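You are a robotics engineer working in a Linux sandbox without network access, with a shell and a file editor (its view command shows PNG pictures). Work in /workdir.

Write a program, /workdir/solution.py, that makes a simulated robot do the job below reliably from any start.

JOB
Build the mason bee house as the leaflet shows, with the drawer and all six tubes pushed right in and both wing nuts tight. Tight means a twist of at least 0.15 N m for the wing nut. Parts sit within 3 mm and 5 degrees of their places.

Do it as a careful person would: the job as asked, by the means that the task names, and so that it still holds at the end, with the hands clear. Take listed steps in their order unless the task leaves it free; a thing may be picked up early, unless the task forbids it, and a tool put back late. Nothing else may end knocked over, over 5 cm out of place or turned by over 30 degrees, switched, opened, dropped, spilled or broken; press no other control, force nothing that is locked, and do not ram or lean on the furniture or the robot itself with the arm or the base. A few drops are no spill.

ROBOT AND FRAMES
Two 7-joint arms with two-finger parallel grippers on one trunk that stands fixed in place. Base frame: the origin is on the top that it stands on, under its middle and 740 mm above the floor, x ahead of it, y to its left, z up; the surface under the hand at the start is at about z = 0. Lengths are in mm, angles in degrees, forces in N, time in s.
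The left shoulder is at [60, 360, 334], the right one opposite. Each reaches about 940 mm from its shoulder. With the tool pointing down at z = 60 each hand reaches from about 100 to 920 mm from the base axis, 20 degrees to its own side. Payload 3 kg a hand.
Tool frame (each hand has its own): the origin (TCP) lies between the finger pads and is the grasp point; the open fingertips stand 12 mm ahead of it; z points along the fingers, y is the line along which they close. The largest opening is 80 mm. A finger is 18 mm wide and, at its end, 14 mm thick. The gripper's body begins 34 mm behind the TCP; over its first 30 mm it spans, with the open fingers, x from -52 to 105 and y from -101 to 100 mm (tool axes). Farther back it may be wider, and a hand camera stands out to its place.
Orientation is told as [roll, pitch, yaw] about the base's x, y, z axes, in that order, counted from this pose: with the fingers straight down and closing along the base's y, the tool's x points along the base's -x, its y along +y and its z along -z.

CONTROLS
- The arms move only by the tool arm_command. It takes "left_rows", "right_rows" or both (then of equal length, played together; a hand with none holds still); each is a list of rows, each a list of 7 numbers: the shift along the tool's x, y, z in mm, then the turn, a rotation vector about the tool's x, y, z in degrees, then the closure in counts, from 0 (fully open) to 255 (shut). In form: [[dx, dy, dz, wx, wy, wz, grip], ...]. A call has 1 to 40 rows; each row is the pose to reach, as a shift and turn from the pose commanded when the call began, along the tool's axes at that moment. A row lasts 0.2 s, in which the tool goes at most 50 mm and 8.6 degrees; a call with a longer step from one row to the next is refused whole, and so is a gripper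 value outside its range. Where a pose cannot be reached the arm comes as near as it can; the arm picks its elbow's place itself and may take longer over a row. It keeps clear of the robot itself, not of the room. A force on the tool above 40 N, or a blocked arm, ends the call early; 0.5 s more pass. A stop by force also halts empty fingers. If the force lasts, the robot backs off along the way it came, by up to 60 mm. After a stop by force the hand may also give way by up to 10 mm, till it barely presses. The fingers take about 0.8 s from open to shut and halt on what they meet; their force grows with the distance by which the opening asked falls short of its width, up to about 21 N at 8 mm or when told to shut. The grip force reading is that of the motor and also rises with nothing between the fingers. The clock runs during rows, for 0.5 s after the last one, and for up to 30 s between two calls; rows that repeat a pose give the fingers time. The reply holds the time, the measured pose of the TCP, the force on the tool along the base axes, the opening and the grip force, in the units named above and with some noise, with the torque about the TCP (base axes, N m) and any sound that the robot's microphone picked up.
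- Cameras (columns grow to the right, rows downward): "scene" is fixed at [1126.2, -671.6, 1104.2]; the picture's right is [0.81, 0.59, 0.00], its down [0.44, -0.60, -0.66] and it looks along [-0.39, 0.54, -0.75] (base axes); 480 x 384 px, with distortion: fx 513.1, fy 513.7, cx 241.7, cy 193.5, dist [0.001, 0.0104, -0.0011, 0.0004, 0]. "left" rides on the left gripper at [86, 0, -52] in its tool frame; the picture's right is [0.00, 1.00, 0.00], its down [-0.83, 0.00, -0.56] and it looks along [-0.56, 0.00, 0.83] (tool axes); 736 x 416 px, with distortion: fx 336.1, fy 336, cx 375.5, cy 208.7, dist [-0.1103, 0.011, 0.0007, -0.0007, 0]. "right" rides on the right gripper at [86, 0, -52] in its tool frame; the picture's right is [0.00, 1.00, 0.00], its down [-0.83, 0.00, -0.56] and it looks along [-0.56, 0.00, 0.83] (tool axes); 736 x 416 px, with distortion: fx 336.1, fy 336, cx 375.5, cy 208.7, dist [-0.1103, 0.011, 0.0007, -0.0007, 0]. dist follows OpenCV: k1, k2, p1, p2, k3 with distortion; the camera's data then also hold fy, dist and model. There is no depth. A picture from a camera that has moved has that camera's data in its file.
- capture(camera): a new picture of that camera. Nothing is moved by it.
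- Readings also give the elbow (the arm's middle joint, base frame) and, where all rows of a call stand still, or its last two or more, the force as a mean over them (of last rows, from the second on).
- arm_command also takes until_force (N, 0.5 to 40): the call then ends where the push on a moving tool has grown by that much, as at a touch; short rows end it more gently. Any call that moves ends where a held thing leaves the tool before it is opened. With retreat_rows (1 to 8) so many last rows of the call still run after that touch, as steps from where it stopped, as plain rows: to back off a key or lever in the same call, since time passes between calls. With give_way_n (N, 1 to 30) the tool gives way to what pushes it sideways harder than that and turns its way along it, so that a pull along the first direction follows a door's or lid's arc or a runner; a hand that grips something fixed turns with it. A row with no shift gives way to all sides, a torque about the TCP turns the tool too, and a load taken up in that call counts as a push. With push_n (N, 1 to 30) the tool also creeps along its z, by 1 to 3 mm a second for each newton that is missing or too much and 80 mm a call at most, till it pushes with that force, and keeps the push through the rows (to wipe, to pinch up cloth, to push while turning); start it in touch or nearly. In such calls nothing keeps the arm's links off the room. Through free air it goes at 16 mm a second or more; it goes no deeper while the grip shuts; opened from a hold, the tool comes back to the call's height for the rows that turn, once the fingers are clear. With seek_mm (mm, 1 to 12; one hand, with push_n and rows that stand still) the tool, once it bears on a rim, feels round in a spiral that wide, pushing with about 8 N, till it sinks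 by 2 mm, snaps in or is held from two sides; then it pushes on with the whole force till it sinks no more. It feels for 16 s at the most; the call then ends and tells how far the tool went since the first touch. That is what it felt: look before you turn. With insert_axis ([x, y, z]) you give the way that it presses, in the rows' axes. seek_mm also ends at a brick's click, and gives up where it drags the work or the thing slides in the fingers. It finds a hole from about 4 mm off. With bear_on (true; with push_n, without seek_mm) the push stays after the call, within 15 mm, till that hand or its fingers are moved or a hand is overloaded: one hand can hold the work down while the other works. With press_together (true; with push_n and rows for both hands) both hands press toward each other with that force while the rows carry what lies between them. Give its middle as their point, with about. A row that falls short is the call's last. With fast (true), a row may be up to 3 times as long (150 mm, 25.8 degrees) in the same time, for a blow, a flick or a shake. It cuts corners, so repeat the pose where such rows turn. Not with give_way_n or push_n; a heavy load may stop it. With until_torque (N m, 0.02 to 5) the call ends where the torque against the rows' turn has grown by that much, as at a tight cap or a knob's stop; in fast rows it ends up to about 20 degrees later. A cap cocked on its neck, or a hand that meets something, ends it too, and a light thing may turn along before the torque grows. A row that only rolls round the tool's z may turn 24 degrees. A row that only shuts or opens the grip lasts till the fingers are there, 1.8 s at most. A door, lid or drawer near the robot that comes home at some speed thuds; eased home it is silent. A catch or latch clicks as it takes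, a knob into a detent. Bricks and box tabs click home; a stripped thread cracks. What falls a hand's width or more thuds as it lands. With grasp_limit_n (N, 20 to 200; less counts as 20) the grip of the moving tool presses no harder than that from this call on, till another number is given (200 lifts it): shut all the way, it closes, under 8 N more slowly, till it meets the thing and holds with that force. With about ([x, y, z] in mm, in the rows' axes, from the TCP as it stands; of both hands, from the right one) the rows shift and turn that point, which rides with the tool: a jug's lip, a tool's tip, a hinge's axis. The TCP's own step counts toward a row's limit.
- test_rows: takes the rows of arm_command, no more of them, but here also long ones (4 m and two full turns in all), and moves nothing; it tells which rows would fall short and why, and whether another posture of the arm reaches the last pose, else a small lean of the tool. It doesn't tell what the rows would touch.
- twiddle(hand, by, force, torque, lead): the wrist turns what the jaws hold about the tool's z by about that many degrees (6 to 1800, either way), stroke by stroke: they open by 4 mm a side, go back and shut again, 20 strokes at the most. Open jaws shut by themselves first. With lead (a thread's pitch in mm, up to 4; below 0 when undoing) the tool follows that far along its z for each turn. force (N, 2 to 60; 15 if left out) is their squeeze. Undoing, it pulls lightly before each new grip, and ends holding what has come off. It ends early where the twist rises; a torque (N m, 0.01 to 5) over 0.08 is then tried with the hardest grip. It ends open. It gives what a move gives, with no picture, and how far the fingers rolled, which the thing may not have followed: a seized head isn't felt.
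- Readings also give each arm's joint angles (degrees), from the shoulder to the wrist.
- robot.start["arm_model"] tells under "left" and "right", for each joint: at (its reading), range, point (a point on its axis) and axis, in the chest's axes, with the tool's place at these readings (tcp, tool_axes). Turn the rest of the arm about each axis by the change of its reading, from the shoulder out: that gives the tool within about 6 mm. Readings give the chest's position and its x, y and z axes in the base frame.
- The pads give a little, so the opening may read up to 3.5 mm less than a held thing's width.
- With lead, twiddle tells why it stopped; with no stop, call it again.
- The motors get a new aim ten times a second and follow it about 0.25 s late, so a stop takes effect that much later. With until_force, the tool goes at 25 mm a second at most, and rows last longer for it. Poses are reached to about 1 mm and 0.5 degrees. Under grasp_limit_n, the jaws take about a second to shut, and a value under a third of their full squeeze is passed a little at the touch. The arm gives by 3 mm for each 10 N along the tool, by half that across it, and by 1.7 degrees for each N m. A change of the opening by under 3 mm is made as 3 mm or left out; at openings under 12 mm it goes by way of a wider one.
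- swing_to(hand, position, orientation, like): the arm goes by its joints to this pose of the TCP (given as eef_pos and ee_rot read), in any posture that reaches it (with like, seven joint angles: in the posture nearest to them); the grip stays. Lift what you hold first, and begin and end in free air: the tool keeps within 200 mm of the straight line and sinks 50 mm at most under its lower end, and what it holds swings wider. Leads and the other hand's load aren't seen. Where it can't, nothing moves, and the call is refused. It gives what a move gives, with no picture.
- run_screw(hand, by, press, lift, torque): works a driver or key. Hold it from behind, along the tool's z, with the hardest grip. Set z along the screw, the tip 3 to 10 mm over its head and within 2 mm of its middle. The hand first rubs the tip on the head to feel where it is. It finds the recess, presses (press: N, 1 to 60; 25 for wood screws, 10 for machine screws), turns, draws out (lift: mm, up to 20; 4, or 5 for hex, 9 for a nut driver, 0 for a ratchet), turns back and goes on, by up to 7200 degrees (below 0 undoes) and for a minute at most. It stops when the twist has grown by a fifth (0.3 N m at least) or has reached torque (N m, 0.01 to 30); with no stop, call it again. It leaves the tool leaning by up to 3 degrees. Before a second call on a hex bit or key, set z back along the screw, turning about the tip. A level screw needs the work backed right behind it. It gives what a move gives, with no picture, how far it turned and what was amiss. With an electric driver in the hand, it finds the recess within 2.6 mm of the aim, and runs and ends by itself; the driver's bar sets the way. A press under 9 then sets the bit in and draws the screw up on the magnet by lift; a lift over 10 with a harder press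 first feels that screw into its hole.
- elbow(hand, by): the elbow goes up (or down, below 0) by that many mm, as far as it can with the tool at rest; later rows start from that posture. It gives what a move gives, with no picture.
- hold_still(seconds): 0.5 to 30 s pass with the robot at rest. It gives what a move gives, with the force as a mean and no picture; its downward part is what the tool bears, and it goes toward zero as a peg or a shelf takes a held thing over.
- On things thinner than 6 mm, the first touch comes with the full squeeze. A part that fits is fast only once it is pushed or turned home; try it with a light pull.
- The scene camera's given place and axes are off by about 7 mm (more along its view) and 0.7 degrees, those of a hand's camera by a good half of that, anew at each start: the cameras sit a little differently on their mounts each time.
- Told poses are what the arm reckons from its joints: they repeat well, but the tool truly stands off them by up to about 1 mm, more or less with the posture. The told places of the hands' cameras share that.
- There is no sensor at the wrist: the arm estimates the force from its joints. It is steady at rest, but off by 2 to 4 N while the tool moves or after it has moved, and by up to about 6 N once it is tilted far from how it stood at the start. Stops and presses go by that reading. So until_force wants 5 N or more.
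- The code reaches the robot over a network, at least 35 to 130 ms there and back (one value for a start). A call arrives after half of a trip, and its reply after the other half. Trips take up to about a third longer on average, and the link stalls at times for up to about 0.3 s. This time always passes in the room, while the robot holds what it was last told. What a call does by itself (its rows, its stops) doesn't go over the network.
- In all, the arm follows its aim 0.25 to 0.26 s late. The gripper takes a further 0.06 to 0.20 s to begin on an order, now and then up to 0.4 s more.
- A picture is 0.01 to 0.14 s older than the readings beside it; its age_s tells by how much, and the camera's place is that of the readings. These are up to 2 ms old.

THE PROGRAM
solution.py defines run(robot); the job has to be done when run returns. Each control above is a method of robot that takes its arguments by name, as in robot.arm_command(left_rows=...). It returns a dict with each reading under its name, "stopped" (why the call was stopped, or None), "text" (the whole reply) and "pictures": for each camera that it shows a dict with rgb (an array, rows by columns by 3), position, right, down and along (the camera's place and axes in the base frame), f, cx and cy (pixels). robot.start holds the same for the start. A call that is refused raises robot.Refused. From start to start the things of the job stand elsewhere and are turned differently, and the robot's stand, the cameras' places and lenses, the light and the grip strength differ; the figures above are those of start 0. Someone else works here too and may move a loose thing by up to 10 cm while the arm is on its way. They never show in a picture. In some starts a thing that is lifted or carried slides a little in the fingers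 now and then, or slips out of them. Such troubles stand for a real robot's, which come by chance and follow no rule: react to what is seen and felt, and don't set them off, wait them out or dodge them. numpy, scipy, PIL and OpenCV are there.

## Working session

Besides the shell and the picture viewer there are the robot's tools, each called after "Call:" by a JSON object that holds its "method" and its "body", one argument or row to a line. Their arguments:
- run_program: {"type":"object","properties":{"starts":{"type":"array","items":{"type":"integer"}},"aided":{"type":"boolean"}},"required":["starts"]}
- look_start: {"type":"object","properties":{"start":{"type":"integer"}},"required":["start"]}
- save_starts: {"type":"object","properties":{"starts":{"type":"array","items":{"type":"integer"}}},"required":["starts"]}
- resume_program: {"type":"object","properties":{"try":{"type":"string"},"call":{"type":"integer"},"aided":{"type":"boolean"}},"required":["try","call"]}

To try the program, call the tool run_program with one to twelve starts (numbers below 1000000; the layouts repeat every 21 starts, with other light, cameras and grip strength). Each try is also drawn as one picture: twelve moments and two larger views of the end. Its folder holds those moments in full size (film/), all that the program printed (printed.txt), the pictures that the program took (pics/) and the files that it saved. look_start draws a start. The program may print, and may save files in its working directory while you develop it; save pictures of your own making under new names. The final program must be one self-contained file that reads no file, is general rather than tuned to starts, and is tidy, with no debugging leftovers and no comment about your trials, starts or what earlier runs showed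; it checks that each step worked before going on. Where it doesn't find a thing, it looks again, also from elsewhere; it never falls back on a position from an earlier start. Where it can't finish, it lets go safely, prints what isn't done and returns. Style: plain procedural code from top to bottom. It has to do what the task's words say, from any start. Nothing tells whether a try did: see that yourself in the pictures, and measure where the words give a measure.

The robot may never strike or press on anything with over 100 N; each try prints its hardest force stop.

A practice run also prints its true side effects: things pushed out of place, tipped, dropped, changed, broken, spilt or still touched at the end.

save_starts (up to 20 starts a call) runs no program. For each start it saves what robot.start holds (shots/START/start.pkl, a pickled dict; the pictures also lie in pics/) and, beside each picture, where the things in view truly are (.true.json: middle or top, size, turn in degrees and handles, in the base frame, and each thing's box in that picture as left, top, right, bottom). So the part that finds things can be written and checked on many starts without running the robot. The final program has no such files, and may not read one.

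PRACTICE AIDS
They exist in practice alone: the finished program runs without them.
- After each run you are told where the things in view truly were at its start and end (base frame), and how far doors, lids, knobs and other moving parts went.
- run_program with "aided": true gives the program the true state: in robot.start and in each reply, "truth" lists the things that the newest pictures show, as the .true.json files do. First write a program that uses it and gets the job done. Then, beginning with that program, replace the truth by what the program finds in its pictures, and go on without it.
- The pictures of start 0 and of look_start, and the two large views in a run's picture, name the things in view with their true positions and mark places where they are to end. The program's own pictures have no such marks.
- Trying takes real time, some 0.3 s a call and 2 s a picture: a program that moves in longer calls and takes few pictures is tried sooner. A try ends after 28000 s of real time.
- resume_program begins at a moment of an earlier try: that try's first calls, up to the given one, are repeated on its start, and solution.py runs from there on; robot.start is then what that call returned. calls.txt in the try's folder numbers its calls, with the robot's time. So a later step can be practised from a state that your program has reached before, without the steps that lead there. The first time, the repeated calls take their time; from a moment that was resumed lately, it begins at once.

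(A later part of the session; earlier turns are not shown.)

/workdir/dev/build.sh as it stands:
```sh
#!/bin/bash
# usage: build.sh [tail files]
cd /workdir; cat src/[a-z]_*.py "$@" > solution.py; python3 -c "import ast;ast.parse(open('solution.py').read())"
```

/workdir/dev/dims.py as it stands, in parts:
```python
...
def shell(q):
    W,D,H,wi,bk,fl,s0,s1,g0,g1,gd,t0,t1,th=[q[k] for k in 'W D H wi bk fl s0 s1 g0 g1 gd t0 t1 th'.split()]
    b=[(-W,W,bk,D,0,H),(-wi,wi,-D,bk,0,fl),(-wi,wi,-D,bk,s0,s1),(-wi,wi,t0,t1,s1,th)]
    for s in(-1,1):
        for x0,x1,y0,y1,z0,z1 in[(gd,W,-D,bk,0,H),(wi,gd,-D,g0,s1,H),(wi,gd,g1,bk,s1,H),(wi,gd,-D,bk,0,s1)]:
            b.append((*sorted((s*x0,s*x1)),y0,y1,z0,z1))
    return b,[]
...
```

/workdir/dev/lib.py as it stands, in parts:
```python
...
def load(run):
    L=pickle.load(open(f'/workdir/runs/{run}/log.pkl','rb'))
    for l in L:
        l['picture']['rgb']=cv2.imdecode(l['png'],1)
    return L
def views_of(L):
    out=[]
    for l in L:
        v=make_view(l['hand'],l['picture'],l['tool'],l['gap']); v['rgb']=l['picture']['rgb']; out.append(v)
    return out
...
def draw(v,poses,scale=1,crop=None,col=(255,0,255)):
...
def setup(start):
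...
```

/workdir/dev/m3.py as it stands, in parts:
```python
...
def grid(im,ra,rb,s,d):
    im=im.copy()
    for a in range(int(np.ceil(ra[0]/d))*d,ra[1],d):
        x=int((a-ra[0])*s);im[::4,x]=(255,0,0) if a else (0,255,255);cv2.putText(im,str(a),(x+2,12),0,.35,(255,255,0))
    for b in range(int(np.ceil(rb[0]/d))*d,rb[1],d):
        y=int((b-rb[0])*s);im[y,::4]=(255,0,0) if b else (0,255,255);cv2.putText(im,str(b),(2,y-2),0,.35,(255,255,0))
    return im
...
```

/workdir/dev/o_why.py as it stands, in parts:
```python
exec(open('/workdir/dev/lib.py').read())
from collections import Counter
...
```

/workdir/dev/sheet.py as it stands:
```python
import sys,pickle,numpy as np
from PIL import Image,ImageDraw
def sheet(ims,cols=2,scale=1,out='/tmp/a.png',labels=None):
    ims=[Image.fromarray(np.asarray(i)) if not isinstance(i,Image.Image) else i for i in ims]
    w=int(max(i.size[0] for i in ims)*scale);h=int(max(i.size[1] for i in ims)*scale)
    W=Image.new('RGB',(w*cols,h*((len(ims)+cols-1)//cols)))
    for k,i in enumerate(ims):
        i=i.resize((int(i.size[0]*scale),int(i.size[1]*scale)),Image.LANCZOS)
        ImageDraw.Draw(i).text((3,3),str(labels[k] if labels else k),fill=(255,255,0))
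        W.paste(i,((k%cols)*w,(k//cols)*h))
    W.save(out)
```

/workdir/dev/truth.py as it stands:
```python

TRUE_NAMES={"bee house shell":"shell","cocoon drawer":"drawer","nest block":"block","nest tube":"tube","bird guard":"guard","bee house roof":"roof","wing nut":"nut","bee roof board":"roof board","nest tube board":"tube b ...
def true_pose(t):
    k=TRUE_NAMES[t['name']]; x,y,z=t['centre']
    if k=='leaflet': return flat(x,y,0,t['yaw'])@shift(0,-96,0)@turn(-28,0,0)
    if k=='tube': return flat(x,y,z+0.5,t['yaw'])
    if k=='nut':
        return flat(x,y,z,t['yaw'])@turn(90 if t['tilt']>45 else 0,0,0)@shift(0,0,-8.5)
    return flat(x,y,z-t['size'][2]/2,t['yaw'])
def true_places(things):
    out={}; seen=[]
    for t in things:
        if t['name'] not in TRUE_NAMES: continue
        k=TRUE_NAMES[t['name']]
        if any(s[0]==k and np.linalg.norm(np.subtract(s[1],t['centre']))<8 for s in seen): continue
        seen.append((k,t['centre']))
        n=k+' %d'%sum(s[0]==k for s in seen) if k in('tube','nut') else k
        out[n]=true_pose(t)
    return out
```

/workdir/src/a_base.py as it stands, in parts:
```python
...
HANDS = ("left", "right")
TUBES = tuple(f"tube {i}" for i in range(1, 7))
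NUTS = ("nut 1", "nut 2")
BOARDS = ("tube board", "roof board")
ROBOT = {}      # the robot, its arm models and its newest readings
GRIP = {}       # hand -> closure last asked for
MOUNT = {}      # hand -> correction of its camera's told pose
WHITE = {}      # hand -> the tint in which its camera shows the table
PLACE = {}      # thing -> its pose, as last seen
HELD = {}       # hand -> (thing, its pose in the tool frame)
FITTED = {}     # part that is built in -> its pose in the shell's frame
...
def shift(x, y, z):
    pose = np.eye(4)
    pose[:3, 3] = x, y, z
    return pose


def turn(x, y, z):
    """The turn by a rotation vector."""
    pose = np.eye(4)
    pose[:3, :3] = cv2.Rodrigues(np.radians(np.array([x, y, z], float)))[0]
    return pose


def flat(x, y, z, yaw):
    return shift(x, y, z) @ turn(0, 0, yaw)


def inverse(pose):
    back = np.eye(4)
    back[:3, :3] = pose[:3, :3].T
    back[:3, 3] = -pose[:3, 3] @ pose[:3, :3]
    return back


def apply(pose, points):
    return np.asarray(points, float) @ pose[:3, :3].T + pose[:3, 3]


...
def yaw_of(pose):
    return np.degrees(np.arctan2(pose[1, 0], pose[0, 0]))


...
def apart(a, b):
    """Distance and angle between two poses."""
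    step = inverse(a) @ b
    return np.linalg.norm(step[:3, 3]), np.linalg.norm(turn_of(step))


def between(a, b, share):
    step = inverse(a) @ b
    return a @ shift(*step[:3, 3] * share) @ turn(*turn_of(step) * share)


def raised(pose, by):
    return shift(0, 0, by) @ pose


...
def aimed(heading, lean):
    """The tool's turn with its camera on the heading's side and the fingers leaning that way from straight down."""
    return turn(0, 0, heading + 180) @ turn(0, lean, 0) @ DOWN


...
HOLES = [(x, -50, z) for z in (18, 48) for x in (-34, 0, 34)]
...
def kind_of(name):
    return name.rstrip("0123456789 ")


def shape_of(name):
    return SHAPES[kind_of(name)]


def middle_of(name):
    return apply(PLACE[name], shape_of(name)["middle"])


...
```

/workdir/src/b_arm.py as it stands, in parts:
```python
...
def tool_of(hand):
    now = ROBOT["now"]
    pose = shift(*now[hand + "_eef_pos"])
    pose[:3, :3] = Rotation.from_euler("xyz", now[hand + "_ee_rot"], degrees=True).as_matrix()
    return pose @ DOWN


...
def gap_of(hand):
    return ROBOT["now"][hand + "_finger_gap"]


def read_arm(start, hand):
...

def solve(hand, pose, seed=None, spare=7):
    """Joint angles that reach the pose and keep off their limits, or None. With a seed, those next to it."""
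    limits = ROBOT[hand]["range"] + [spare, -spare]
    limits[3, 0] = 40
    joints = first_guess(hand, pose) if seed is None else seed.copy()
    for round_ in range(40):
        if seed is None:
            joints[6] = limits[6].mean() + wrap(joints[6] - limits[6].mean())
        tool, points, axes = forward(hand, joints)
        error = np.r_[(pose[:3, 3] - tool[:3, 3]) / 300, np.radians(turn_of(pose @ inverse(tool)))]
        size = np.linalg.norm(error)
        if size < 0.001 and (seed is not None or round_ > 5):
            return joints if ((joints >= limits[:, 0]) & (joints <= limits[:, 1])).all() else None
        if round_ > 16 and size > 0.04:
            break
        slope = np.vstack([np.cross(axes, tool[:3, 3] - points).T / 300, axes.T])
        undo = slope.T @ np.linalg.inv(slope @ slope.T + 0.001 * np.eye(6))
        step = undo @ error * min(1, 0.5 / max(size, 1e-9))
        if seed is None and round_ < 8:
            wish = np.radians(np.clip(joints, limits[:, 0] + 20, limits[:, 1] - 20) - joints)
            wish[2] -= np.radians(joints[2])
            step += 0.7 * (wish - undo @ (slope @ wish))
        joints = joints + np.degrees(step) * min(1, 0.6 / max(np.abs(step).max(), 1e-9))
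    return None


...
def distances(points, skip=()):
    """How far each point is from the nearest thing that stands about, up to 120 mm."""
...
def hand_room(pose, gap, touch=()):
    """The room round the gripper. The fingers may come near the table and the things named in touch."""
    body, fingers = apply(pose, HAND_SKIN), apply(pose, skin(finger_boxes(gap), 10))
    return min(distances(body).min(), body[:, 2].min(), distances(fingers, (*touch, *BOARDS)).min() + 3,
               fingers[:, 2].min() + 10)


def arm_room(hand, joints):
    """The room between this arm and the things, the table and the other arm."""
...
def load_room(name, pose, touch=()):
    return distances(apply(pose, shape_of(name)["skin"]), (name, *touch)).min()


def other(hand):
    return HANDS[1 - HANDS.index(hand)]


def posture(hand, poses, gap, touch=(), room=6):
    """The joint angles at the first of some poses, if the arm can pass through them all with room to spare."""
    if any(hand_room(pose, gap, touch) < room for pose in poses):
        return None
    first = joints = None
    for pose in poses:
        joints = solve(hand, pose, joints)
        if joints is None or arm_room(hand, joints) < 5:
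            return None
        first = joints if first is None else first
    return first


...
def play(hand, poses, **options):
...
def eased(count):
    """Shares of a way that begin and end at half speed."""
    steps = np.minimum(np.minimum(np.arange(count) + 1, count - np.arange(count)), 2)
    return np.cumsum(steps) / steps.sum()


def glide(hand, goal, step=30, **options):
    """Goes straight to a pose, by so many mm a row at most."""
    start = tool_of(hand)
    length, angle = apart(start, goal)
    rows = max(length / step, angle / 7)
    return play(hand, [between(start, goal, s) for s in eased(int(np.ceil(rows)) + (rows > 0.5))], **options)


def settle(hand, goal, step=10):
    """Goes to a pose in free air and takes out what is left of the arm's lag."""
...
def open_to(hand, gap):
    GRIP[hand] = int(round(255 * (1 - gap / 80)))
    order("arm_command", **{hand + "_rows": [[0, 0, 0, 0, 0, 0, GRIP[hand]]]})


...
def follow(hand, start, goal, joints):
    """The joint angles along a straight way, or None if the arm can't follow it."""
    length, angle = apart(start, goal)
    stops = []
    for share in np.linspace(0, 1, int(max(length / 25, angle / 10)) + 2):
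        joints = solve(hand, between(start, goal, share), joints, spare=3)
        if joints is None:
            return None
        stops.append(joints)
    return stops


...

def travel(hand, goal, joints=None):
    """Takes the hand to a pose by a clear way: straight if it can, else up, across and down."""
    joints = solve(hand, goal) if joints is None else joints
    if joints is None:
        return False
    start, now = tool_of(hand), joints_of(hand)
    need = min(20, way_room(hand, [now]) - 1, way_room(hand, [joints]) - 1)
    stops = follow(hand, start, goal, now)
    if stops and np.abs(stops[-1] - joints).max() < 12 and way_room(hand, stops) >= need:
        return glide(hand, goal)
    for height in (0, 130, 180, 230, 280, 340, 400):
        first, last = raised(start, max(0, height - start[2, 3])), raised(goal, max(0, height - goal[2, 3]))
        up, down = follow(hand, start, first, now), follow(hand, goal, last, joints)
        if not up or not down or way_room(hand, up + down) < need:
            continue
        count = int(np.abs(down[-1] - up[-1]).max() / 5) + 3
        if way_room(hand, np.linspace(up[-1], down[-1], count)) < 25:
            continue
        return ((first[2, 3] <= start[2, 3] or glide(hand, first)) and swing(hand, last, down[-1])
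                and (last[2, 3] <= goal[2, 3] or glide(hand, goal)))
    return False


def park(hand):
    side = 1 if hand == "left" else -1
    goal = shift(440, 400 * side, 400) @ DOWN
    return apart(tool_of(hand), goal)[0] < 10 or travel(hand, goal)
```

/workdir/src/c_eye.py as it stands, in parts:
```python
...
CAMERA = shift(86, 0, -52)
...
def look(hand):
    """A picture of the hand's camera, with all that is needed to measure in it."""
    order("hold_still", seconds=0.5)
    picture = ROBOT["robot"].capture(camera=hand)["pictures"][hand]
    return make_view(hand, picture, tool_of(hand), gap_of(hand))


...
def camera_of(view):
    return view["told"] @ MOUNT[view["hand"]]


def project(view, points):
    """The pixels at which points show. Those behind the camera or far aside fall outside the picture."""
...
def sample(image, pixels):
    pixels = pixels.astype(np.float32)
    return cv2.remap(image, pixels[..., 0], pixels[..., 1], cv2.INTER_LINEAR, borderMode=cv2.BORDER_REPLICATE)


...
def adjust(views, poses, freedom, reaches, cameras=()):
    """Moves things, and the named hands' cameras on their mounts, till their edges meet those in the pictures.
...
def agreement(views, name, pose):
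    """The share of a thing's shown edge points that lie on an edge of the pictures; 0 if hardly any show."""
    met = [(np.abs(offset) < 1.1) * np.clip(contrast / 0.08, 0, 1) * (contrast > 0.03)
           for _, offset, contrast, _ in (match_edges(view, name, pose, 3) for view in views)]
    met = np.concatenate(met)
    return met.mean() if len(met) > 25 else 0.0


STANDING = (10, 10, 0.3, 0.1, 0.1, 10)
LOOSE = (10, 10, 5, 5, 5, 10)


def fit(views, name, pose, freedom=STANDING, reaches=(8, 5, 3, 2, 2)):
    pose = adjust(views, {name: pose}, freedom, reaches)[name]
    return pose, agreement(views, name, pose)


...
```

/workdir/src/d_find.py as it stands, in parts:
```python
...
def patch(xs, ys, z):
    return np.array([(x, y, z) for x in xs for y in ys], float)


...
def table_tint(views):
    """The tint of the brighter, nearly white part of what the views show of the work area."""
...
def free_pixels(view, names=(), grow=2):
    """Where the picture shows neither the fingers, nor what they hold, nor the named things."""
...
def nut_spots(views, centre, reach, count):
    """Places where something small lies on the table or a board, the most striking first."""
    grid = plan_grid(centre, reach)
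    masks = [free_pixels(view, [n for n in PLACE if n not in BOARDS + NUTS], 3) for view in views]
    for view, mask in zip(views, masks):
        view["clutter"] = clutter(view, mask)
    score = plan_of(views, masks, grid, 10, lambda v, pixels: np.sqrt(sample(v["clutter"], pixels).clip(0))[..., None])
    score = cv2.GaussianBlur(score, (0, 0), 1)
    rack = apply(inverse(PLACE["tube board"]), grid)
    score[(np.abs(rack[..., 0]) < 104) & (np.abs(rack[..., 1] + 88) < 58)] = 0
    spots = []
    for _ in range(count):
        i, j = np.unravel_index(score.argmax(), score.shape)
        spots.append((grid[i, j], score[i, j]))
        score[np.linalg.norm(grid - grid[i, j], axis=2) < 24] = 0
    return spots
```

```bash
cd /workdir; python3 - <<'EOF'
s=open('src/b_arm.py').read()
s=s.replace('''def solve(hand, pose, seed=None, spare=7):''','''def solve(hand, pose, seed=None, spare=5):''')
s=s.replace('''    limits[3, 0] = 40
''','''    limits[3] = 30 + 2 * spare, limits[3, 1] + 0.7 * spare
''')
s=s.replace('''def posture(hand, poses, gap, touch=(), room=6):
    """The joint angles at the first of some poses, if the arm can pass through them all with room to spare."""
    if any(hand_room(pose, gap, touch) < room for pose in poses):
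        return None
    first = joints = None
    for pose in poses:
        joints = solve(hand, pose, joints)
        if joints is None or arm_room(hand, joints) < 5:
            return None
        first = joints if first is None else first
    return first
''','''def passable(hand, poses, gap, touch=(), spare=5, room=3):
    """Whether the arm can pass through some poses, with so many degrees to spare in its joints."""
    joints = None
    for pose in poses:
        joints = solve(hand, pose, joints, spare)
        if joints is None or arm_room(hand, joints) < spare:
            return False
    return all(hand_room(pose, gap, touch) >= room for pose in poses)
''')
s=s.replace("joints = solve(hand, between(start, goal, share), joints, spare=3)","joints = solve(hand, between(start, goal, share), joints, spare=1)")
s=s.replace('''def travel(hand, goal, joints=None):
    """Takes the hand to a pose by a clear way: straight if it can, else up, across and down."""
    joints = solve(hand, goal) if joints is None else joints
''','''def travel(hand, goal):
    """Takes the hand to a pose by a clear way: straight if it can, else up, across and down."""
    joints = solve(hand, goal, spare=3)
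''')
open('src/b_arm.py','w').write(s)
EOF
cat > src/e_plan.py <<'EOF'


# ---------------------------------------------------------------- planning

BLOCK_HOME = shift(0, 19.3, 47)
HOMES = {"drawer": shift(0, -52.5, 10), "block": BLOCK_HOME, "guard": shift(0, -71.7, 47), "roof": shift(0, 0, 135)}
TUBE_HOMES = [shift(x, -15, z) for x, _, z in HOLES]      # in the block's frame, the lower row first


def grasps(width, opening, points, turns):
    """Grasps: the tool's pose in the thing's frame, the width between the pads and the opening to come with."""
    return [(shift(*point) @ aimed(*angles), width, opening) for angles in turns for point in points]


ACROSS, ALONG = ((0, 0), (180, 0)), ((90, 0), (-90, 0))
GRASPS = {
    "shell": grasps(12, 34, [(x, 76.5, 118) for x in (0, 15, -15)], ACROSS),
    "drawer": grasps(25.5, 35, [(0, -35.7, 25)], ACROSS),
    "block": grasps(17.8, 38, [(0, 0, 80)], ALONG) + grasps(17.8, 38, [(0, 15, 80), (0, -15, 80)], ALONG),
    "guard": grasps(6, 26, [(0, 0, 84), (20, 0, 84), (-20, 0, 84)], ACROSS),
    "roof": grasps(20, 40, [(0, 0, 24), (0, 20, 24), (0, -20, 24)], ALONG),
    "tube": grasps(13, 19, [(0, -54, 2.5)], [(90, 33), (90, 26), (90, 40)]),
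}
MOVING_GRASPS = dict(GRASPS, drawer=GRASPS["drawer"] + grasps(5.1, 15, [(-57.2, 10, 25), (57.2, 10, 25)], ALONG))

# kind -> where it is brought to and where it is let go, as shifts from its home
WAYS = {"drawer": ((0, -94, 2.5), (0, -27, 1)), "block": ((0, 0, 105), (0, 0, 0)), "guard": ((0, 0, 105), (0, 0, 0)),
        "roof": ((0, 0, 40), (0, 0, 0)), "tube": ((0, -110, 0), (0, -37, 0))}
# kind -> the point that is pushed on, and the leans of the tool that can do it
PUSHES = {"drawer": ((0, -48.5, 13), (35, 25, 45)), "tube": ((0, -60, 0), (58, 65))}
FINGER_EDGE = shift(9, 0, 12)


def put(name, pose):
    """Notes where a thing is. The parts that are built in go with the shell."""
    PLACE[name] = pose
    if name == "shell":
        PLACE.update({part: pose @ local for part, local in FITTED.items()})


def without(name, test, *arguments, **options):
    """What a test gives if a thing is out of the way."""
    stood = PLACE.pop(name)
    result = test(*arguments, **options)
    PLACE[name] = stood
    return result


def hands_for(name):
    """The hands, the one whose shoulder is nearer to the thing first."""
    return sorted(HANDS, key=lambda hand: np.linalg.norm(ROBOT[hand]["points"][0] - middle_of(name)))


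def takings(name, table, hands=None):
    """The hands and grasps by which a thing can be taken, each with the pose that the thing is then said to have."""
    poses = [PLACE[name]]
    if kind_of(name) == "tube":
        way = poses[0][:3, 1]
        level = flat(*poses[0][:3, 3], np.degrees(np.arctan2(-way[0], way[1]))) @ turn(np.degrees(way[2]), 0, 0)
        poses = [level, level @ turn(0, 0, 180)]
    for hand in hands or hands_for(name):
        for grasp in table[kind_of(name)]:
            for pose in poses:
                if passable(hand, [raised(pose @ grasp[0], 55), pose @ grasp[0]], grasp[2], (name,)):
                    yield hand, grasp, pose


def plan_part(name, home, spare=5):
    """A taking with which the part can also be built in, or None."""
    way = [PLACE["shell"] @ home @ shift(*step) for step in WAYS[kind_of(name)]]
    if load_room(name, way[0], ("shell", *FITTED, *BOARDS)) < 5 + spare / 2:
        return None
    for hand, grasp, pose in takings(name, GRASPS):
        if without(name, passable, hand, [at @ grasp[0] for at in way], grasp[2], spare=spare):
            return hand, grasp, pose
    return None


def plan_push(name, home, hands=HANDS, spare=5):
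    """A hand, and its pose when its shut fingers have pushed the part home, or None."""
    point, leans = PUSHES[kind_of(name)]
    end = PLACE["shell"] @ home @ shift(*point)
    back = shift(*end[:3, 1] * (WAYS[kind_of(name)][1][1] - 15))
    for hand in hands:
        for lean in leans:
            pose = end @ aimed(90, lean) @ inverse(FINGER_EDGE)
            if without(name, passable, hand, [back @ pose, pose], 0, spare=spare):
                return hand, pose
    return None


def drawer_goes_in(spare):
    return bool(plan_part("drawer", HOMES["drawer"], spare) and plan_push("drawer", HOMES["drawer"], spare=spare))


def rest_goes_in(spare):
    """Whether all the parts after the drawer can be built in, with the shell standing as it does."""
    end = PLACE["shell"] @ BLOCK_HOME @ shift(0, -75, 18) @ aimed(90, 58)
    if solve(hands_for(TUBES[0])[0], end, spare=spare) is None:
        return False
    places, fitted = dict(PLACE), dict(FITTED)
    fine = True
    for name, home in [("drawer", HOMES["drawer"]), ("block", BLOCK_HOME), (TUBES[0], BLOCK_HOME @ TUBE_HOMES[0]),
                       (TUBES[5], BLOCK_HOME @ TUBE_HOMES[2]), ("guard", HOMES["guard"]), ("roof", HOMES["roof"])]:
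        if fine and name != "drawer" and name not in FITTED:
            plan = plan_part(name, home, spare)
            fine = bool(plan and (name not in TUBES or plan_push(name, home, plan[:1], spare)))
        FITTED.setdefault(name, home)
        put("shell", PLACE["shell"])
    PLACE.update(places)
    FITTED.clear()
    FITTED.update(fitted)
    return fine


def ground_at(points):
    """The height of the table or the board under each point."""
    height = np.zeros(len(points))
    for name in BOARDS:
        on = (np.abs(apply(inverse(PLACE[name]), points)[:, :2]) < shape_of(name)["high"][:2]).all(1)
        height[on] = 8
    return height


def free_places(name, stance):
    """Poses on and between the boards where a thing has room, the roomier and nearer ones first."""
    frame = PLACE["tube board"]
    corners = np.vstack([apply(inverse(frame) @ PLACE[board], shape_of(board)["points"]) for board in BOARDS])
    body = apply(stance, shape_of(name)["skin"])
    low, high = body.min(0), body.max(0)
    foot = patch(*[np.linspace(a, b, int((b - a) / 12) + 2) for a, b in zip(low[:2], high[:2])], 7)
    edge = max(20, 0.9 * (high - low)[:2].min() / 2)
    skip = (name, *FITTED) if name == "shell" else (name,)
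    found = []
    for spot in apply(frame, patch(*[np.arange(a + edge, b - edge, 17) for a, b in
                                     zip(corners.min(0)[:2], corners.max(0)[:2])], 0)):
        ground = ground_at(spot[None])[0]
        if distances(np.array([[*spot[:2], ground + 7]]), skip + BOARDS * bool(ground))[0] < edge:
            continue
        for yaw in range(0, 360, 15 if name == "shell" else 30):
            pose = flat(*spot[:2], ground, yaw_of(frame) + yaw)
            room = distances(apply(pose, foot), skip + BOARDS * bool(ground)).min()
            if room > 9 and (ground_at(apply(pose, foot * 1.05)) == ground).all():
                moved, turned = apart(PLACE[name], pose @ stance)
                found.append((moved + 0.3 * turned - 4 * min(room, 30), pose @ stance))
    return [pose for _, pose in sorted(found, key=lambda entry: entry[0])]


def plan_move(name, goal):
    """A taking and a height at which a thing can be moved to a pose, or None."""
    way = [between(PLACE[name], goal, share) for share in np.linspace(0, 1, 11)]
    for lift in (7, 16, 30, 45, 105):
        if min(load_room(name, raised(pose, lift), FITTED if name == "shell" else ()) for pose in way) > 5:
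            for hand, grasp, _ in takings(name, MOVING_GRASPS):
                tools = [raised(pose, lift) @ grasp[0] for pose in way] + [goal @ grasp[0]]
                if without(name, passable, hand, tools, grasp[2]):
                    return hand, grasp, lift
            return None
    return None


def plan_place(name, need, stance=np.eye(4)):
    """A pose of a thing at which a need is met, with the move that takes it there, or None."""
    start = PLACE[name]
    places = free_places(name, stance)
    for spare in (14, 8):
        for goal in places:
            put(name, goal)
            fine = need(spare)
            put(name, start)
            move = fine and plan_move(name, goal)
            if move:
                return goal, *move
    return None
EOF
cat > dev/o_plan.py <<'EOF'
exec(open('/workdir/dev/lib.py').read())
for s in map(int,sys.argv[1:]):
    setup(s); S=PLACE['shell']
    out=f"{s} ({S[0,3]:.0f},{S[1,3]:.0f},{yaw_of(S):.0f})"
    def go(name,need):
        global out
        t=time.time()
        if need(7): return
        p=plan_place(name,need)
        out+=f" | {name} {need.__name__[:4]} "+(f"({p[0][0,3]:.0f},{p[0][1,3]:.0f},{yaw_of(p[0]):.0f}) {p[1][0]} {p[3]}" if p else 'NONE')+' %.0fs'%(time.time()-t)
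        if p: put(name,p[0])
    go('drawer',lambda spare:any(takings('drawer',GRASPS)))
    go('shell',drawer_goes_in)
    FITTED['drawer']=HOMES['drawer']; put('shell',PLACE['shell'])
    go('shell',rest_goes_in)
    print(out,flush=True)
EOF
(timeout 550 python3 dev/o_plan.py $(seq 0 10) > /tmp/o1 2>&1 &  timeout 550 python3 dev/o_plan.py $(seq 11 20) > /tmp/o2 2>&1; wait); cat /tmp/o1 /tmp/o2
```

```text
0 (527,12,-100) | shell draw (552,10,-105) l 7 2s | shell rest (552,10,-15) l 7 2s
1 (542,73,-100) | shell rest (582,94,-90) l 7 10s
2 (483,-67,94) | shell rest (468,-90,75) r 7 2s
3 (476,63,79) | shell rest (463,60,30) l 7 7s
4 (522,69,96) | shell rest (518,94,-0) l 30 16s
5 (468,43,-105) | shell draw (530,60,-105) l 7 2s | shell rest (582,94,-90) l 7 19s
6 (499,-98,98) | shell rest (492,-90,180) r 7 3s
7 (469,-31,84) | shell rest (470,-24,-0) r 16 2s
8 (504,-30,-73) | shell rest (496,-40,-15) r 7 2s
9 (479,-21,77) | shell rest (484,-24,-0) r 30 1s
10 (478,-36,93) | shell rest (468,-40,15) r 7 1s
11 (526,54,-24) | drawer <lam (639,274,-90) l 7 1s | shell draw (548,60,-75) l 7 2s | shell rest (616,76,-105) l 7 26s
12 (475,60,90) | shell rest (412,60,75) l 7 4s
13 (519,51,84) | shell rest (462,60,30) l 7 13s
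14 (492,62,-154) | shell draw (484,60,105) l 7 1s | shell rest (468,76,15) l 7 11s
15 (467,-57,7) | shell draw (462,-58,90) r 16 1s | shell rest (462,-58,180) r 16 2s
16 (514,-22,84) | shell rest (514,-24,-0) r 16 2s
17 (520,59,-158) | shell draw (518,60,-105) l 7 1s | shell rest (586,94,-90) l 7 18s
18 (417,-22,43)
19 (477,-46,14) | shell draw (484,-40,75) r 7 1s | shell rest (484,-40,15) r 7 2s
20 (523,-35,94) | shell rest (514,-40,15) r 7 1s
```

```bash
cd /workdir; python3 - <<'EOF'
s=open('src/d_find.py').read()
s=s.replace('''    rack = apply(inverse(PLACE["tube board"]), grid)
    score[(np.abs(rack[..., 0]) < 104) & (np.abs(rack[..., 1] + 88) < 58)] = 0
''','''    near = [(np.abs(apply(inverse(PLACE[name]), grid)[..., :2]) < shape_of(name)["high"][:2] + 130).all(2)
            for name in BOARDS]
    score[~(near[0] | near[1])] = 0
    for hand in HANDS:
        score[np.linalg.norm(grid[..., :2] - ROBOT[hand]["points"][0, :2], axis=2) < 150] = 0
''')
s=s.replace('''    for name in BOARDS:
        rims''','''    for name in BOARDS:
        rims''')
s+='''

def hole_darkness(views, pose):
    """How much darker the block's holes are than the wood between them, if it has this pose."""
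    darkness = []
    for view in views:
        sight = apply(inverse(pose), camera_of(view)[:3, 3]) - (0, -50, 33)
        spots = [project(view, apply(pose, np.add(HOLES, (aside, 0, 0)))) for aside in (0, 15)]
        shown = sample(free_pixels(view, [n for n in PLACE if n != "block" and n not in BOARDS], -3), spots[0][None])[0] > 0.5
        if -sight[1] > 0.12 * np.linalg.norm(sight) and shown.sum() > 2:
            hole, wood = (sample(view["light"], pixels[None, shown]).mean() for pixels in spots)
            darkness.append(np.log(wood / hole))
    return np.median(darkness) if darkness else None


def find(views, name, centre, reach, count=3):
    """Looks for a thing in the views and notes its pose. Tells whether it was found."""
    fits = []
    for pose, _ in candidates(views, name, centre, reach, 8 if name in TUBES else count):
        pose, score = fit(views, name, pose, FREEDOM.get(kind_of(name), LOOSE))
        twins = [n for n in TUBES if name in TUBES and n != name and n in PLACE]
        if all(np.abs(apply(inverse(PLACE[n]), pose[:3, 3])[0]) > 9 or apart(PLACE[n], pose)[0] > 110 for n in twins):
            fits.append((score, pose))
    score, pose = max(fits, key=lambda entry: entry[0], default=(0, None))
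    if score < 0.5:
        return False
    if name == "block":
        front, back = hole_darkness(views, pose), hole_darkness(views, pose @ turn(0, 0, 180))
        if front is None and back is None:
            return False
        if (0.1 if front is None else front) < (0.1 if back is None else back):
            pose = fit(views, name, pose @ turn(0, 0, 180), LOOSE)[0]
    put(name, pose)
    return True
'''
open('src/d_find.py','w').write(s)
s=open('src/c_eye.py').read()
s=s.replace('''LOOSE = (10, 10, 5, 5, 5, 10)
''','''LOOSE = (10, 10, 5, 5, 5, 10)
FREEDOM = {"shell": STANDING, "tube board": STANDING, "roof board": STANDING, "leaflet": (10, 10, 10, 1, 5, 5)}
''')
open('src/c_eye.py','w').write(s)
EOF
cat > src/f_look.py <<'EOF'


# ---------------------------------------------------------------- looking round

AREA = (430, 0), (370, 560)


def look_from(hand, camera, heading, lean=24):
    """A view with the camera at a place, looking nearly straight down; None if the hand can't get there."""
    pose = aimed(heading, lean)
    pose[:3, 3] = np.array(camera) - pose[:3, :3] @ CAMERA[:3, 3]
    return look(hand) if travel(hand, pose) else None


def overviews(spots):
    """Views of the whole table. Each hand goes to the spots on its own side."""
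    views = []
    for hand, side in zip(HANDS, (1, -1)):
        if hand not in HELD:
            open_to(hand, 80)
            views += [look_from(hand, (x, y * side, 440), heading * side) for x, y, heading in spots]
            park(hand)
    return [view for view in views if view]


def survey():
    """Finds everything on the table, and how the cameras sit on their mounts."""
    views = overviews([(470, 230, 180), (480, 200, 90), (480, 170, -90)])
    for more in ([(380, 330, 180), (420, 60, 135), (560, 260, 135)], [(330, 200, -135), (560, 90, -135)], None):
        PLACE.clear()
        for hand in HANDS:
            WHITE[hand] = table_tint([view for view in views if view["hand"] == hand])
        for name in ("shell", "roof", "block", "drawer"):
            PLACE[name] = candidates(views, name, *AREA, 1)[0][0]
        PLACE.update(adjust(views, PLACE, (5, 5, 2, 2, 2, 3), (12, 12, 8, 5, 3, 2, 2), HANDS))
        found = all(find(views, name, PLACE.pop(name)[:2, 3], (250, 250)) for name in tuple(PLACE))
        found = found and all(find(views, name, *AREA) for name in ("guard", "leaflet", *TUBES))
        if found:
            tubes = np.mean([middle_of(name) for name in TUBES], 0)
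            found = (find(views, "tube board", tubes[:2], (110, 110))
                     and find(views, "roof board", middle_of("guard")[:2], (190, 190)))
        if found or not more:
            break
        views += overviews(more)
    if not found:
        return False
    if apply(inverse(PLACE["tube board"]), tubes)[1] > 0:
        PLACE["tube board"] = PLACE["tube board"] @ turn(0, 0, 180)
    PLACE["rack"] = PLACE["tube board"]
    order_of_tubes = sorted((PLACE[name] for name in TUBES), key=lambda at: -apart(at, PLACE["shell"])[0])
    PLACE.update(zip(TUBES, order_of_tubes))
    for name, (spot, _) in zip(NUTS, nut_spots(views, *AREA, 2)):
        PLACE[name] = shift(*spot[:2], ground_at(spot[None])[0])
    return True


def views_round(spot, count=3, height=380):
    """Views of a spot from several sides, taken by a free hand."""
    views = []
    for hand in sorted(HANDS, key=lambda h: np.linalg.norm(ROBOT[h]["points"][0] - spot)):
        for heading in (180, 60, -60, 120, -120, 0):
            if hand not in HELD and len(views) < count:
                open_to(hand, 80)
                camera = spot * (1, 1, 0) + apply(turn(0, 0, heading), (0.2 * height, 0, height))
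                views += filter(None, [look_from(hand, camera, heading)])
        if views:
            break
    return views


def find_again(name):
    """Looks for a thing round its last place, and then all over the table."""
    spot = middle_of(name)
    views = views_round(spot)
    if views and find(views, name, spot[:2], (160, 160)):
        return True
    return find(views + overviews([(470, 230, 180), (480, 200, 90), (480, 170, -90)]), name, *AREA)


def still_there(view, name):
    """Tells whether a thing shows about where it is thought to be, and notes its exact pose."""
    pose, score = fit([view], name, PLACE[name], (10, 10, 0.3, 0.3, 0.3, 10), (12, 8, 5, 3, 2, 2))
    if score > 0.45:
        put(name, pose)
    return score > 0.45


def still_held(view):
    """Tells whether the hand's load shows in its fingers, and notes how it sits there."""
    name, grasp = HELD[view["hand"]]
    pose, score = fit([view], name, view["tool"] @ grasp, (3, 3, 3, 3, 3, 3), (12, 8, 5, 3, 2, 2))
    if score > 0.45:
        HELD[view["hand"]] = name, inverse(view["tool"]) @ pose
    return score > 0.45
EOF
cat > src/g_hand.py <<'EOF'


# ---------------------------------------------------------------- handling

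def take(hand, name, grasp):
    """Takes hold of a thing, after a last look from just above it."""
    local, width, opening = grasp
    if apart(tool_of(other(hand)), PLACE[name])[0] < 400 and other(hand) not in HELD:
        park(other(hand))
    open_to(hand, opening)
    if not travel(hand, raised(PLACE[name] @ local, 55)) or not still_there(look(hand), name):
        return False
    goal = PLACE[name] @ local
    settle(hand, raised(goal, 28))
    if glide(hand, goal, 4, until_force=12):
        open_to(hand, 0)
        if -5 < gap_of(hand) - width < 2:
            HELD[hand] = name, inverse(tool_of(hand)) @ PLACE.pop(name)
            return True
        open_to(hand, opening)
    glide(hand, raised(goal, 55))
    return False


def carried(hand, pose):
    """The tool's pose that gives its load this pose."""
    return pose @ inverse(HELD[hand][1])


def let_go(hand, opening):
    """Opens the fingers and lifts them clear."""
    name, grasp = HELD.pop(hand)
    put(name, tool_of(hand) @ grasp)
    open_to(hand, opening)
    glide(hand, raised(tool_of(hand), 45), 15)


def move(name, goal, hand, grasp, lift):
    """Lifts a thing a little and sets it down at another pose."""
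    if not take(hand, name, grasp):
        return False
    inside = {part: PLACE.pop(part) for part in FITTED if name == "shell"}
    glide(hand, raised(tool_of(hand), lift + 3), 8)
    start, end = tool_of(hand), raised(carried(hand, goal), lift + 3)
    length, angle = apart(start, end)
    fine = play(hand, [between(start, end, share) for share in eased(int(max(length / 15, angle / 5)) + 2)])
    glide(hand, raised(tool_of(hand), -lift - 3), 4, until_force=15)
    PLACE.update(inside)
    let_go(hand, grasp[2])
    return still_there(look(hand), name) and fine


def arrange(name, need, stance=np.eye(4)):
    """Moves a thing, if it has to be moved for a need to be met."""
    for _ in range(3):
        if need(6):
            return True
        plan = plan_place(name, need, stance)
        if plan is None:
            return False
        if not move(name, *plan):
            find_again(name)
    return need(5)


def bring(hand, name, home):
    """Takes the part in the hand along its way into the house."""
    start, end = (np.array(step, float) for step in WAYS[kind_of(name)])
    way = (end - start) / np.linalg.norm(end - start)
    glide(hand, raised(tool_of(hand), 30), 8)
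    if not still_held(look(hand)):
        return False
    if not travel(hand, carried(hand, PLACE["shell"] @ home @ shift(*start))):
        return False
    for ahead in (0, 10):
        settle(hand, carried(hand, PLACE["shell"] @ home @ shift(*start + ahead * way)))
        view = look(hand)
        if not still_held(view) or not still_there(view, "shell"):
            return False
    settle(hand, carried(hand, PLACE["shell"] @ home @ shift(*start + 10 * way)))
    return (glide(hand, carried(hand, PLACE["shell"] @ home @ shift(*start + 26 * way)), 2, until_force=8)
            and glide(hand, carried(hand, PLACE["shell"] @ home @ shift(*end)), 5, until_force=12))


def push_home(name, home, hand, goal):
    """Pushes a part in with shut fingers."""
    way = (PLACE["shell"] @ home)[:3, 1]
    out = (PLACE["shell"] @ home)[:3, 3] @ way - PLACE[name][:3, 3] @ way
    start = shift(*-way * (out + 12)) @ goal
    open_to(hand, 0)
    if not travel(hand, start):
        return False
    glide(hand, shift(*way * 1.5) @ goal, 4, until_force=15)
    return glide(hand, shift(*-way * 25) @ tool_of(hand))
EOF
cat > dev/hooks.py <<'EOF'

import pickle, time, glob, json, os
LOG=[]
_make_view=make_view
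def make_view(hand,picture,tool,gap):
    LOG.append(dict(hand=hand,picture=picture,tool=tool,gap=gap,place={k:v.copy() for k,v in PLACE.items()},held=dict(HELD),mount=dict(MOUNT),white=dict(WHITE),fitted=dict(FITTED),t=ROBOT['now']['time_s']))
    v=_make_view(hand,picture,tool,gap); v['id']=len(LOG)-1
    return v
STATES={}; CALLS=[0]
class Counting:
    def __init__(s,r): s.r=r; s.Refused=r.Refused
    def __getattr__(s,k):
        f=getattr(s.r,k)
        def g(**a):
            CALLS[0]+=1
            return f(**a)
        return g
def mark(tag):
    STATES[round(ROBOT['now']['time_s'],1)]=pickle.dumps((tag,GRIP,MOUNT,WHITE,PLACE,HELD,FITTED,{h:ROBOT[h] for h in HANDS},CALLS[0]))
    print(f"MARK {tag} call={CALLS[0]} t={ROBOT['now']['time_s']}")
def dump():
    for l in LOG:
        if 'rgb' in l['picture']:
            l['picture']=dict(l['picture']); l['png']=cv2.imencode('.png',l['picture'].pop('rgb'))[1]
    pickle.dump(LOG,open('log.pkl','wb')); pickle.dump(STATES,open('states.pkl','wb'))
def begin0(robot):
    ROBOT.update(robot=Counting(robot),now=robot.start)
    t=round(robot.start['time_s'],1)
    if t>1:
        for f in sorted(glob.glob('/workdir/runs/*/states.pkl'))[::-1]:
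            S=pickle.load(open(f,'rb')); k=[k for k in S if abs(k-t)<0.25]
            if k:
                tag,*ds,arms,CALLS[0]=pickle.loads(S[k[0]])
                for a,b in zip((GRIP,MOUNT,WHITE,PLACE,HELD,FITTED),ds): a.update(b)
                ROBOT.update(arms); print('resumed',tag,f); return tag
        print('NO STATE',t); raise SystemExit
    for h in HANDS: ROBOT[h]=read_arm(robot.start,h); GRIP[h]=0; MOUNT[h]=np.eye(4)
def show(p): return f"({p[0,3]:.1f},{p[1,3]:.1f},{p[2,3]:.1f}|{' '.join(f'{a:.1f}' for a in Rotation.from_matrix(p[:3,:3]).as_euler('xyz',degrees=True))})"
def brief(h,tag=''):
    r=ROBOT['now']
    print(tag,r[h+'_eef_pos'],r[h+'_ee_rot'],'F',r[h+'_ft_force'],'T',r[h+'_wrist_torque'],'gap',r[h+'_finger_gap'],[l[:260] for l in r['text'].split('\n') if l and not l.startswith(('left','right','chest','time','stops so'))])
_order=order
def order(control,**a):
    ok=_order(control,**a)
    if not ok:
        h=a.get('hand') or ('left' if 'left_rows' in a else 'right'); r=ROBOT['now']
        print(f"  STOP c{CALLS[0]} {h} {r[h+'_eef_pos']} F{r[h+'_ft_force']}",str(r['stopped'])[:70])
    return ok
def _wrap_fit(f,held):
    def g(view,*a):
        get=lambda: HELD[view['hand']][1] if held else PLACE[a[0]]
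        b=get().copy(); ok=f(view,*a); n=HELD[view['hand']][0] if held else a[0]
        print(f"  v{view['id']} {'held ' if held else ''}{n} {'' if ok else 'LOST'}{show(inverse(b)@get())} {agreement([view],n,view['tool']@get() if held else get()):.2f}")
        return ok
    return g
still_there=_wrap_fit(still_there,False); still_held=_wrap_fit(still_held,True)
def _trace(name,only_fail=False):
    f=globals()[name]
    def g(*a,**k):
        r=f(*a,**k)
        if not only_fail or not r: print(f"{name}({','.join(x for x in a if isinstance(x,str))}) -> {bool(r)} c{CALLS[0]}")
        return r
    globals()[name]=g
for _n in ('find_again','move','push_home','bring'): _trace(_n)
for _n in ('take','travel','find','survey'): _trace(_n,True)
EOF
cat > dev/t1.py <<'EOF'
def run(robot):
    tag=begin0(robot)
    try:
        if not tag:
            for h in HANDS: park(h)
            survey(); mark('survey')
            print({n:show(p) for n,p in PLACE.items() if n not in TUBES[1:]})
        arrange('drawer',lambda spare:any(takings('drawer',GRASPS)))
        arrange('shell',drawer_goes_in)
        hand,grasp,PLACE['drawer']=plan_part('drawer',HOMES['drawer'])
        if take(hand,'drawer',grasp) and bring(hand,'drawer',HOMES['drawer']):
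            look(hand); let_go(hand,grasp[2]); still_there(look(hand),'drawer')
            p=plan_push('drawer',HOMES['drawer'],(hand,other(hand)))
            push_home('drawer',HOMES['drawer'],*p); v=look(p[0]); FITTED['drawer']=HOMES['drawer']; still_there(v,'shell'); still_there(v,'drawer'); mark('drawer')
            arrange('shell',rest_goes_in); mark('shell')
            hand,grasp,PLACE['block']=plan_part('block',HOMES['block'])
            if take(hand,'block',grasp) and bring(hand,'block',HOMES['block']):
                look(hand); let_go(hand,grasp[2]); v=look(hand); still_there(v,'block'); still_there(v,'shell')
                FITTED['block']=inverse(PLACE['shell'])@PLACE['block']; print(show(FITTED['block'])); mark('block')
    finally: dump()
EOF
dev/build.sh dev/hooks.py dev/t1.py
```

```text
(no output)
```

Call:
{"method": "run_program", "body": {
  "starts": [9]
}}

```text
start 9: the program ran to its end; ended at 123 s after 65 calls; force stops 0; side effects: none; picture: runs/008_start9/film.png
truly, at the start (base frame, mm): bee house shell middle [479.0, -21.0, 78.0], turned 77.0 degrees; cocoon drawer middle [664.0, 189.0, 21.0], turned -94.0 degrees; nest block middle [417.0, -355.0, 50.0], turned -91.0 degrees; nest tube middle [633.0, -355.0, 22.0], turned 90.0 degrees; nest tube middle [633.0, -323.0, 22.0], turned 90.0 degrees; nest tube middle [633.0, -291.0, 22.0], turned 90.0 degrees; nest tube middle [633.0, -259.0, 22.0], turned 90.0 degrees; nest tube middle [633.0, -227.0, 22.0], turned 90.0 degrees; nest tube middle [633.0, -195.0, 22.0], turned 90.0 degrees; bird guard middle [595.0, 310.0, 52.0], turned 180.0 degrees; bee house roof middle [484.0, 185.0, 22.0], turned 90.0 degrees; wing nut middle [475.0, -144.0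, 7.0], turned -19.0 degrees; wing nut middle [418.0, -174.0, 15.0], turned -91.0 degrees; nest tube board middle [545.0, -275.0, 11.0], turned 90.0 degrees; bee roof board middle [545.0, 210.0, 13.0], turned 90.0 degrees
truly, at the end (base frame, mm): bee house shell middle [479.0, -21.0, 78.0], turned 77.0 degrees; cocoon drawer middle [657.0, -58.0, 13.0], turned 75.0 degrees; nest block middle [417.0, -355.0, 50.0], turned -91.0 degrees; nest tube middle [633.0, -355.0, 22.0], turned 90.0 degrees; nest tube middle [633.0, -323.0, 22.0], turned 90.0 degrees; nest tube middle [633.0, -291.0, 22.0], turned 90.0 degrees; nest tube middle [633.0, -259.0, 22.0], turned 90.0 degrees; nest tube middle [633.0, -227.0, 22.0], turned 90.0 degrees; nest tube middle [633.0, -195.0, 22.0], turned 90.0 degrees; bird guard middle [595.0, 310.0, 52.0], turned 180.0 degrees; bee house roof middle [484.0, 185.0, 22.0], turned 90.0 degrees; wing nut middle [475.0, -144.0, 7.0], turned -19.0 degrees; wing nut middle [418.0, -174.0, 15.0], turned -91.0 degrees; nest tube board middle [545.0, -275.0, 11.0], turned 90.0 degrees; bee roof board middle [545.0, 210.0, 13.0], turned 90.0 degrees
find(block) -> False c25
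MARK survey call=47 t=70.3
{'shell': '(479.9,-21.0,-0.1|-0.1 0.1 77.0)', 'roof': '(484.3,184.8,7.9|-0.1 0.3 89.9)', 'block': '(417.1,-355.3,8.0|-0.4 -0.1 -90.7)', 'drawer': '(664.6,189.3,7.5|0.1 0.1 -93.7)', 'guard': '(595.9,310.1,6.5|-0.1 0.2 0.1)', 'leaflet': '(279.8,56.8,-1.2|-24.8 -0.7 93.9)', 'tube 1': '(633.0,-355.5,21.9|1.1 0.0 89.6)', 'tube board': '(545.2,-275.3,-0.4|0.1 -0.1 89.9)', 'roof board': '(545.8,209.6,-0.9|0.0 0.2 90.0)', 'rack': '(545.2,-275.3,-0.4|0.1 -0.1 89.9)', 'nut 1': '(417.5,-180.0,8.0|0.0 0.0 0.0)', 'nut 2': '(477.5,-145.0,0.0|0.0 0.0 0.0)'}
  v12 drawer (-0.1,-1.2,-0.1|-0.0 0.1 -0.0) 0.80
  v13 held drawer (1.2,0.5,0.2|0.0 0.1 -0.1) 0.69
  STOP c65 left [657.2, -62.6, 51.2] F[-0.5, 0.3, -1.4] stopped in row 8 (left hand): the held thing left the tool; the comman
travel(left) -> False c65
bring(left,drawer) -> False c65
```

```bash
cd /workdir; tail -18 runs/008_start9/calls.txt | cut -c1-260; python3 - <<'EOF'
exec(open('/workdir/dev/lib.py').read())
def ctx(l):
    PLACE.clear(); PLACE.update(l['place']); HELD.clear(); HELD.update(l['held']); MOUNT.update(l['mount']); WHITE.update(l['white'])
L=load('008_start9'); V=views_of(L)
ctx(L[12]); a=draw(V[12],{'drawer':fit([V[12]],'drawer',PLACE['drawer'])[0]})
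ctx(L[13]); still_held(V[13]); b=draw(V[13],{'drawer':V[13]['tool']@HELD['left'][1]})
sheet([a,b],2)
EOF
cat >> dev/lib.py <<'EOF'
def ctx(l):
    PLACE.clear(); PLACE.update(l['place']); HELD.clear(); HELD.update(l['held']); MOUNT.update(l['mount']); WHITE.update(l['white']); FITTED.clear(); FITTED.update(l['fitted'])
def over(L,i,names=None,**k):
    l=L[i]; ctx(l); v=views_of([l])[0]; P={n:p for n,p in PLACE.items() if n not in BOARDS+('leaflet','rack') and (names is None or n in names)}
    if l['hand'] in HELD: n,g=HELD[l['hand']]; P[n]=l['tool']@g
    return draw(v,P,**k)
EOF
```

```text
48 97.5 s arm_command
49 100.9 s swing_to
50 101.9 s hold_still
51 102.0 s capture
52 103.4 s arm_command
53 104.5 s hold_still
54 105.2 s arm_command
55 106.3 s hold_still
56 107.0 s arm_command
57 108.1 s hold_still
58 110.2 s arm_command
59 111.2 s arm_command
60 112.7 s arm_command
61 113.8 s hold_still
62 113.8 s capture
63 116.6 s arm_command
64 121.3 s swing_to
65 123.1 s arm_command
```

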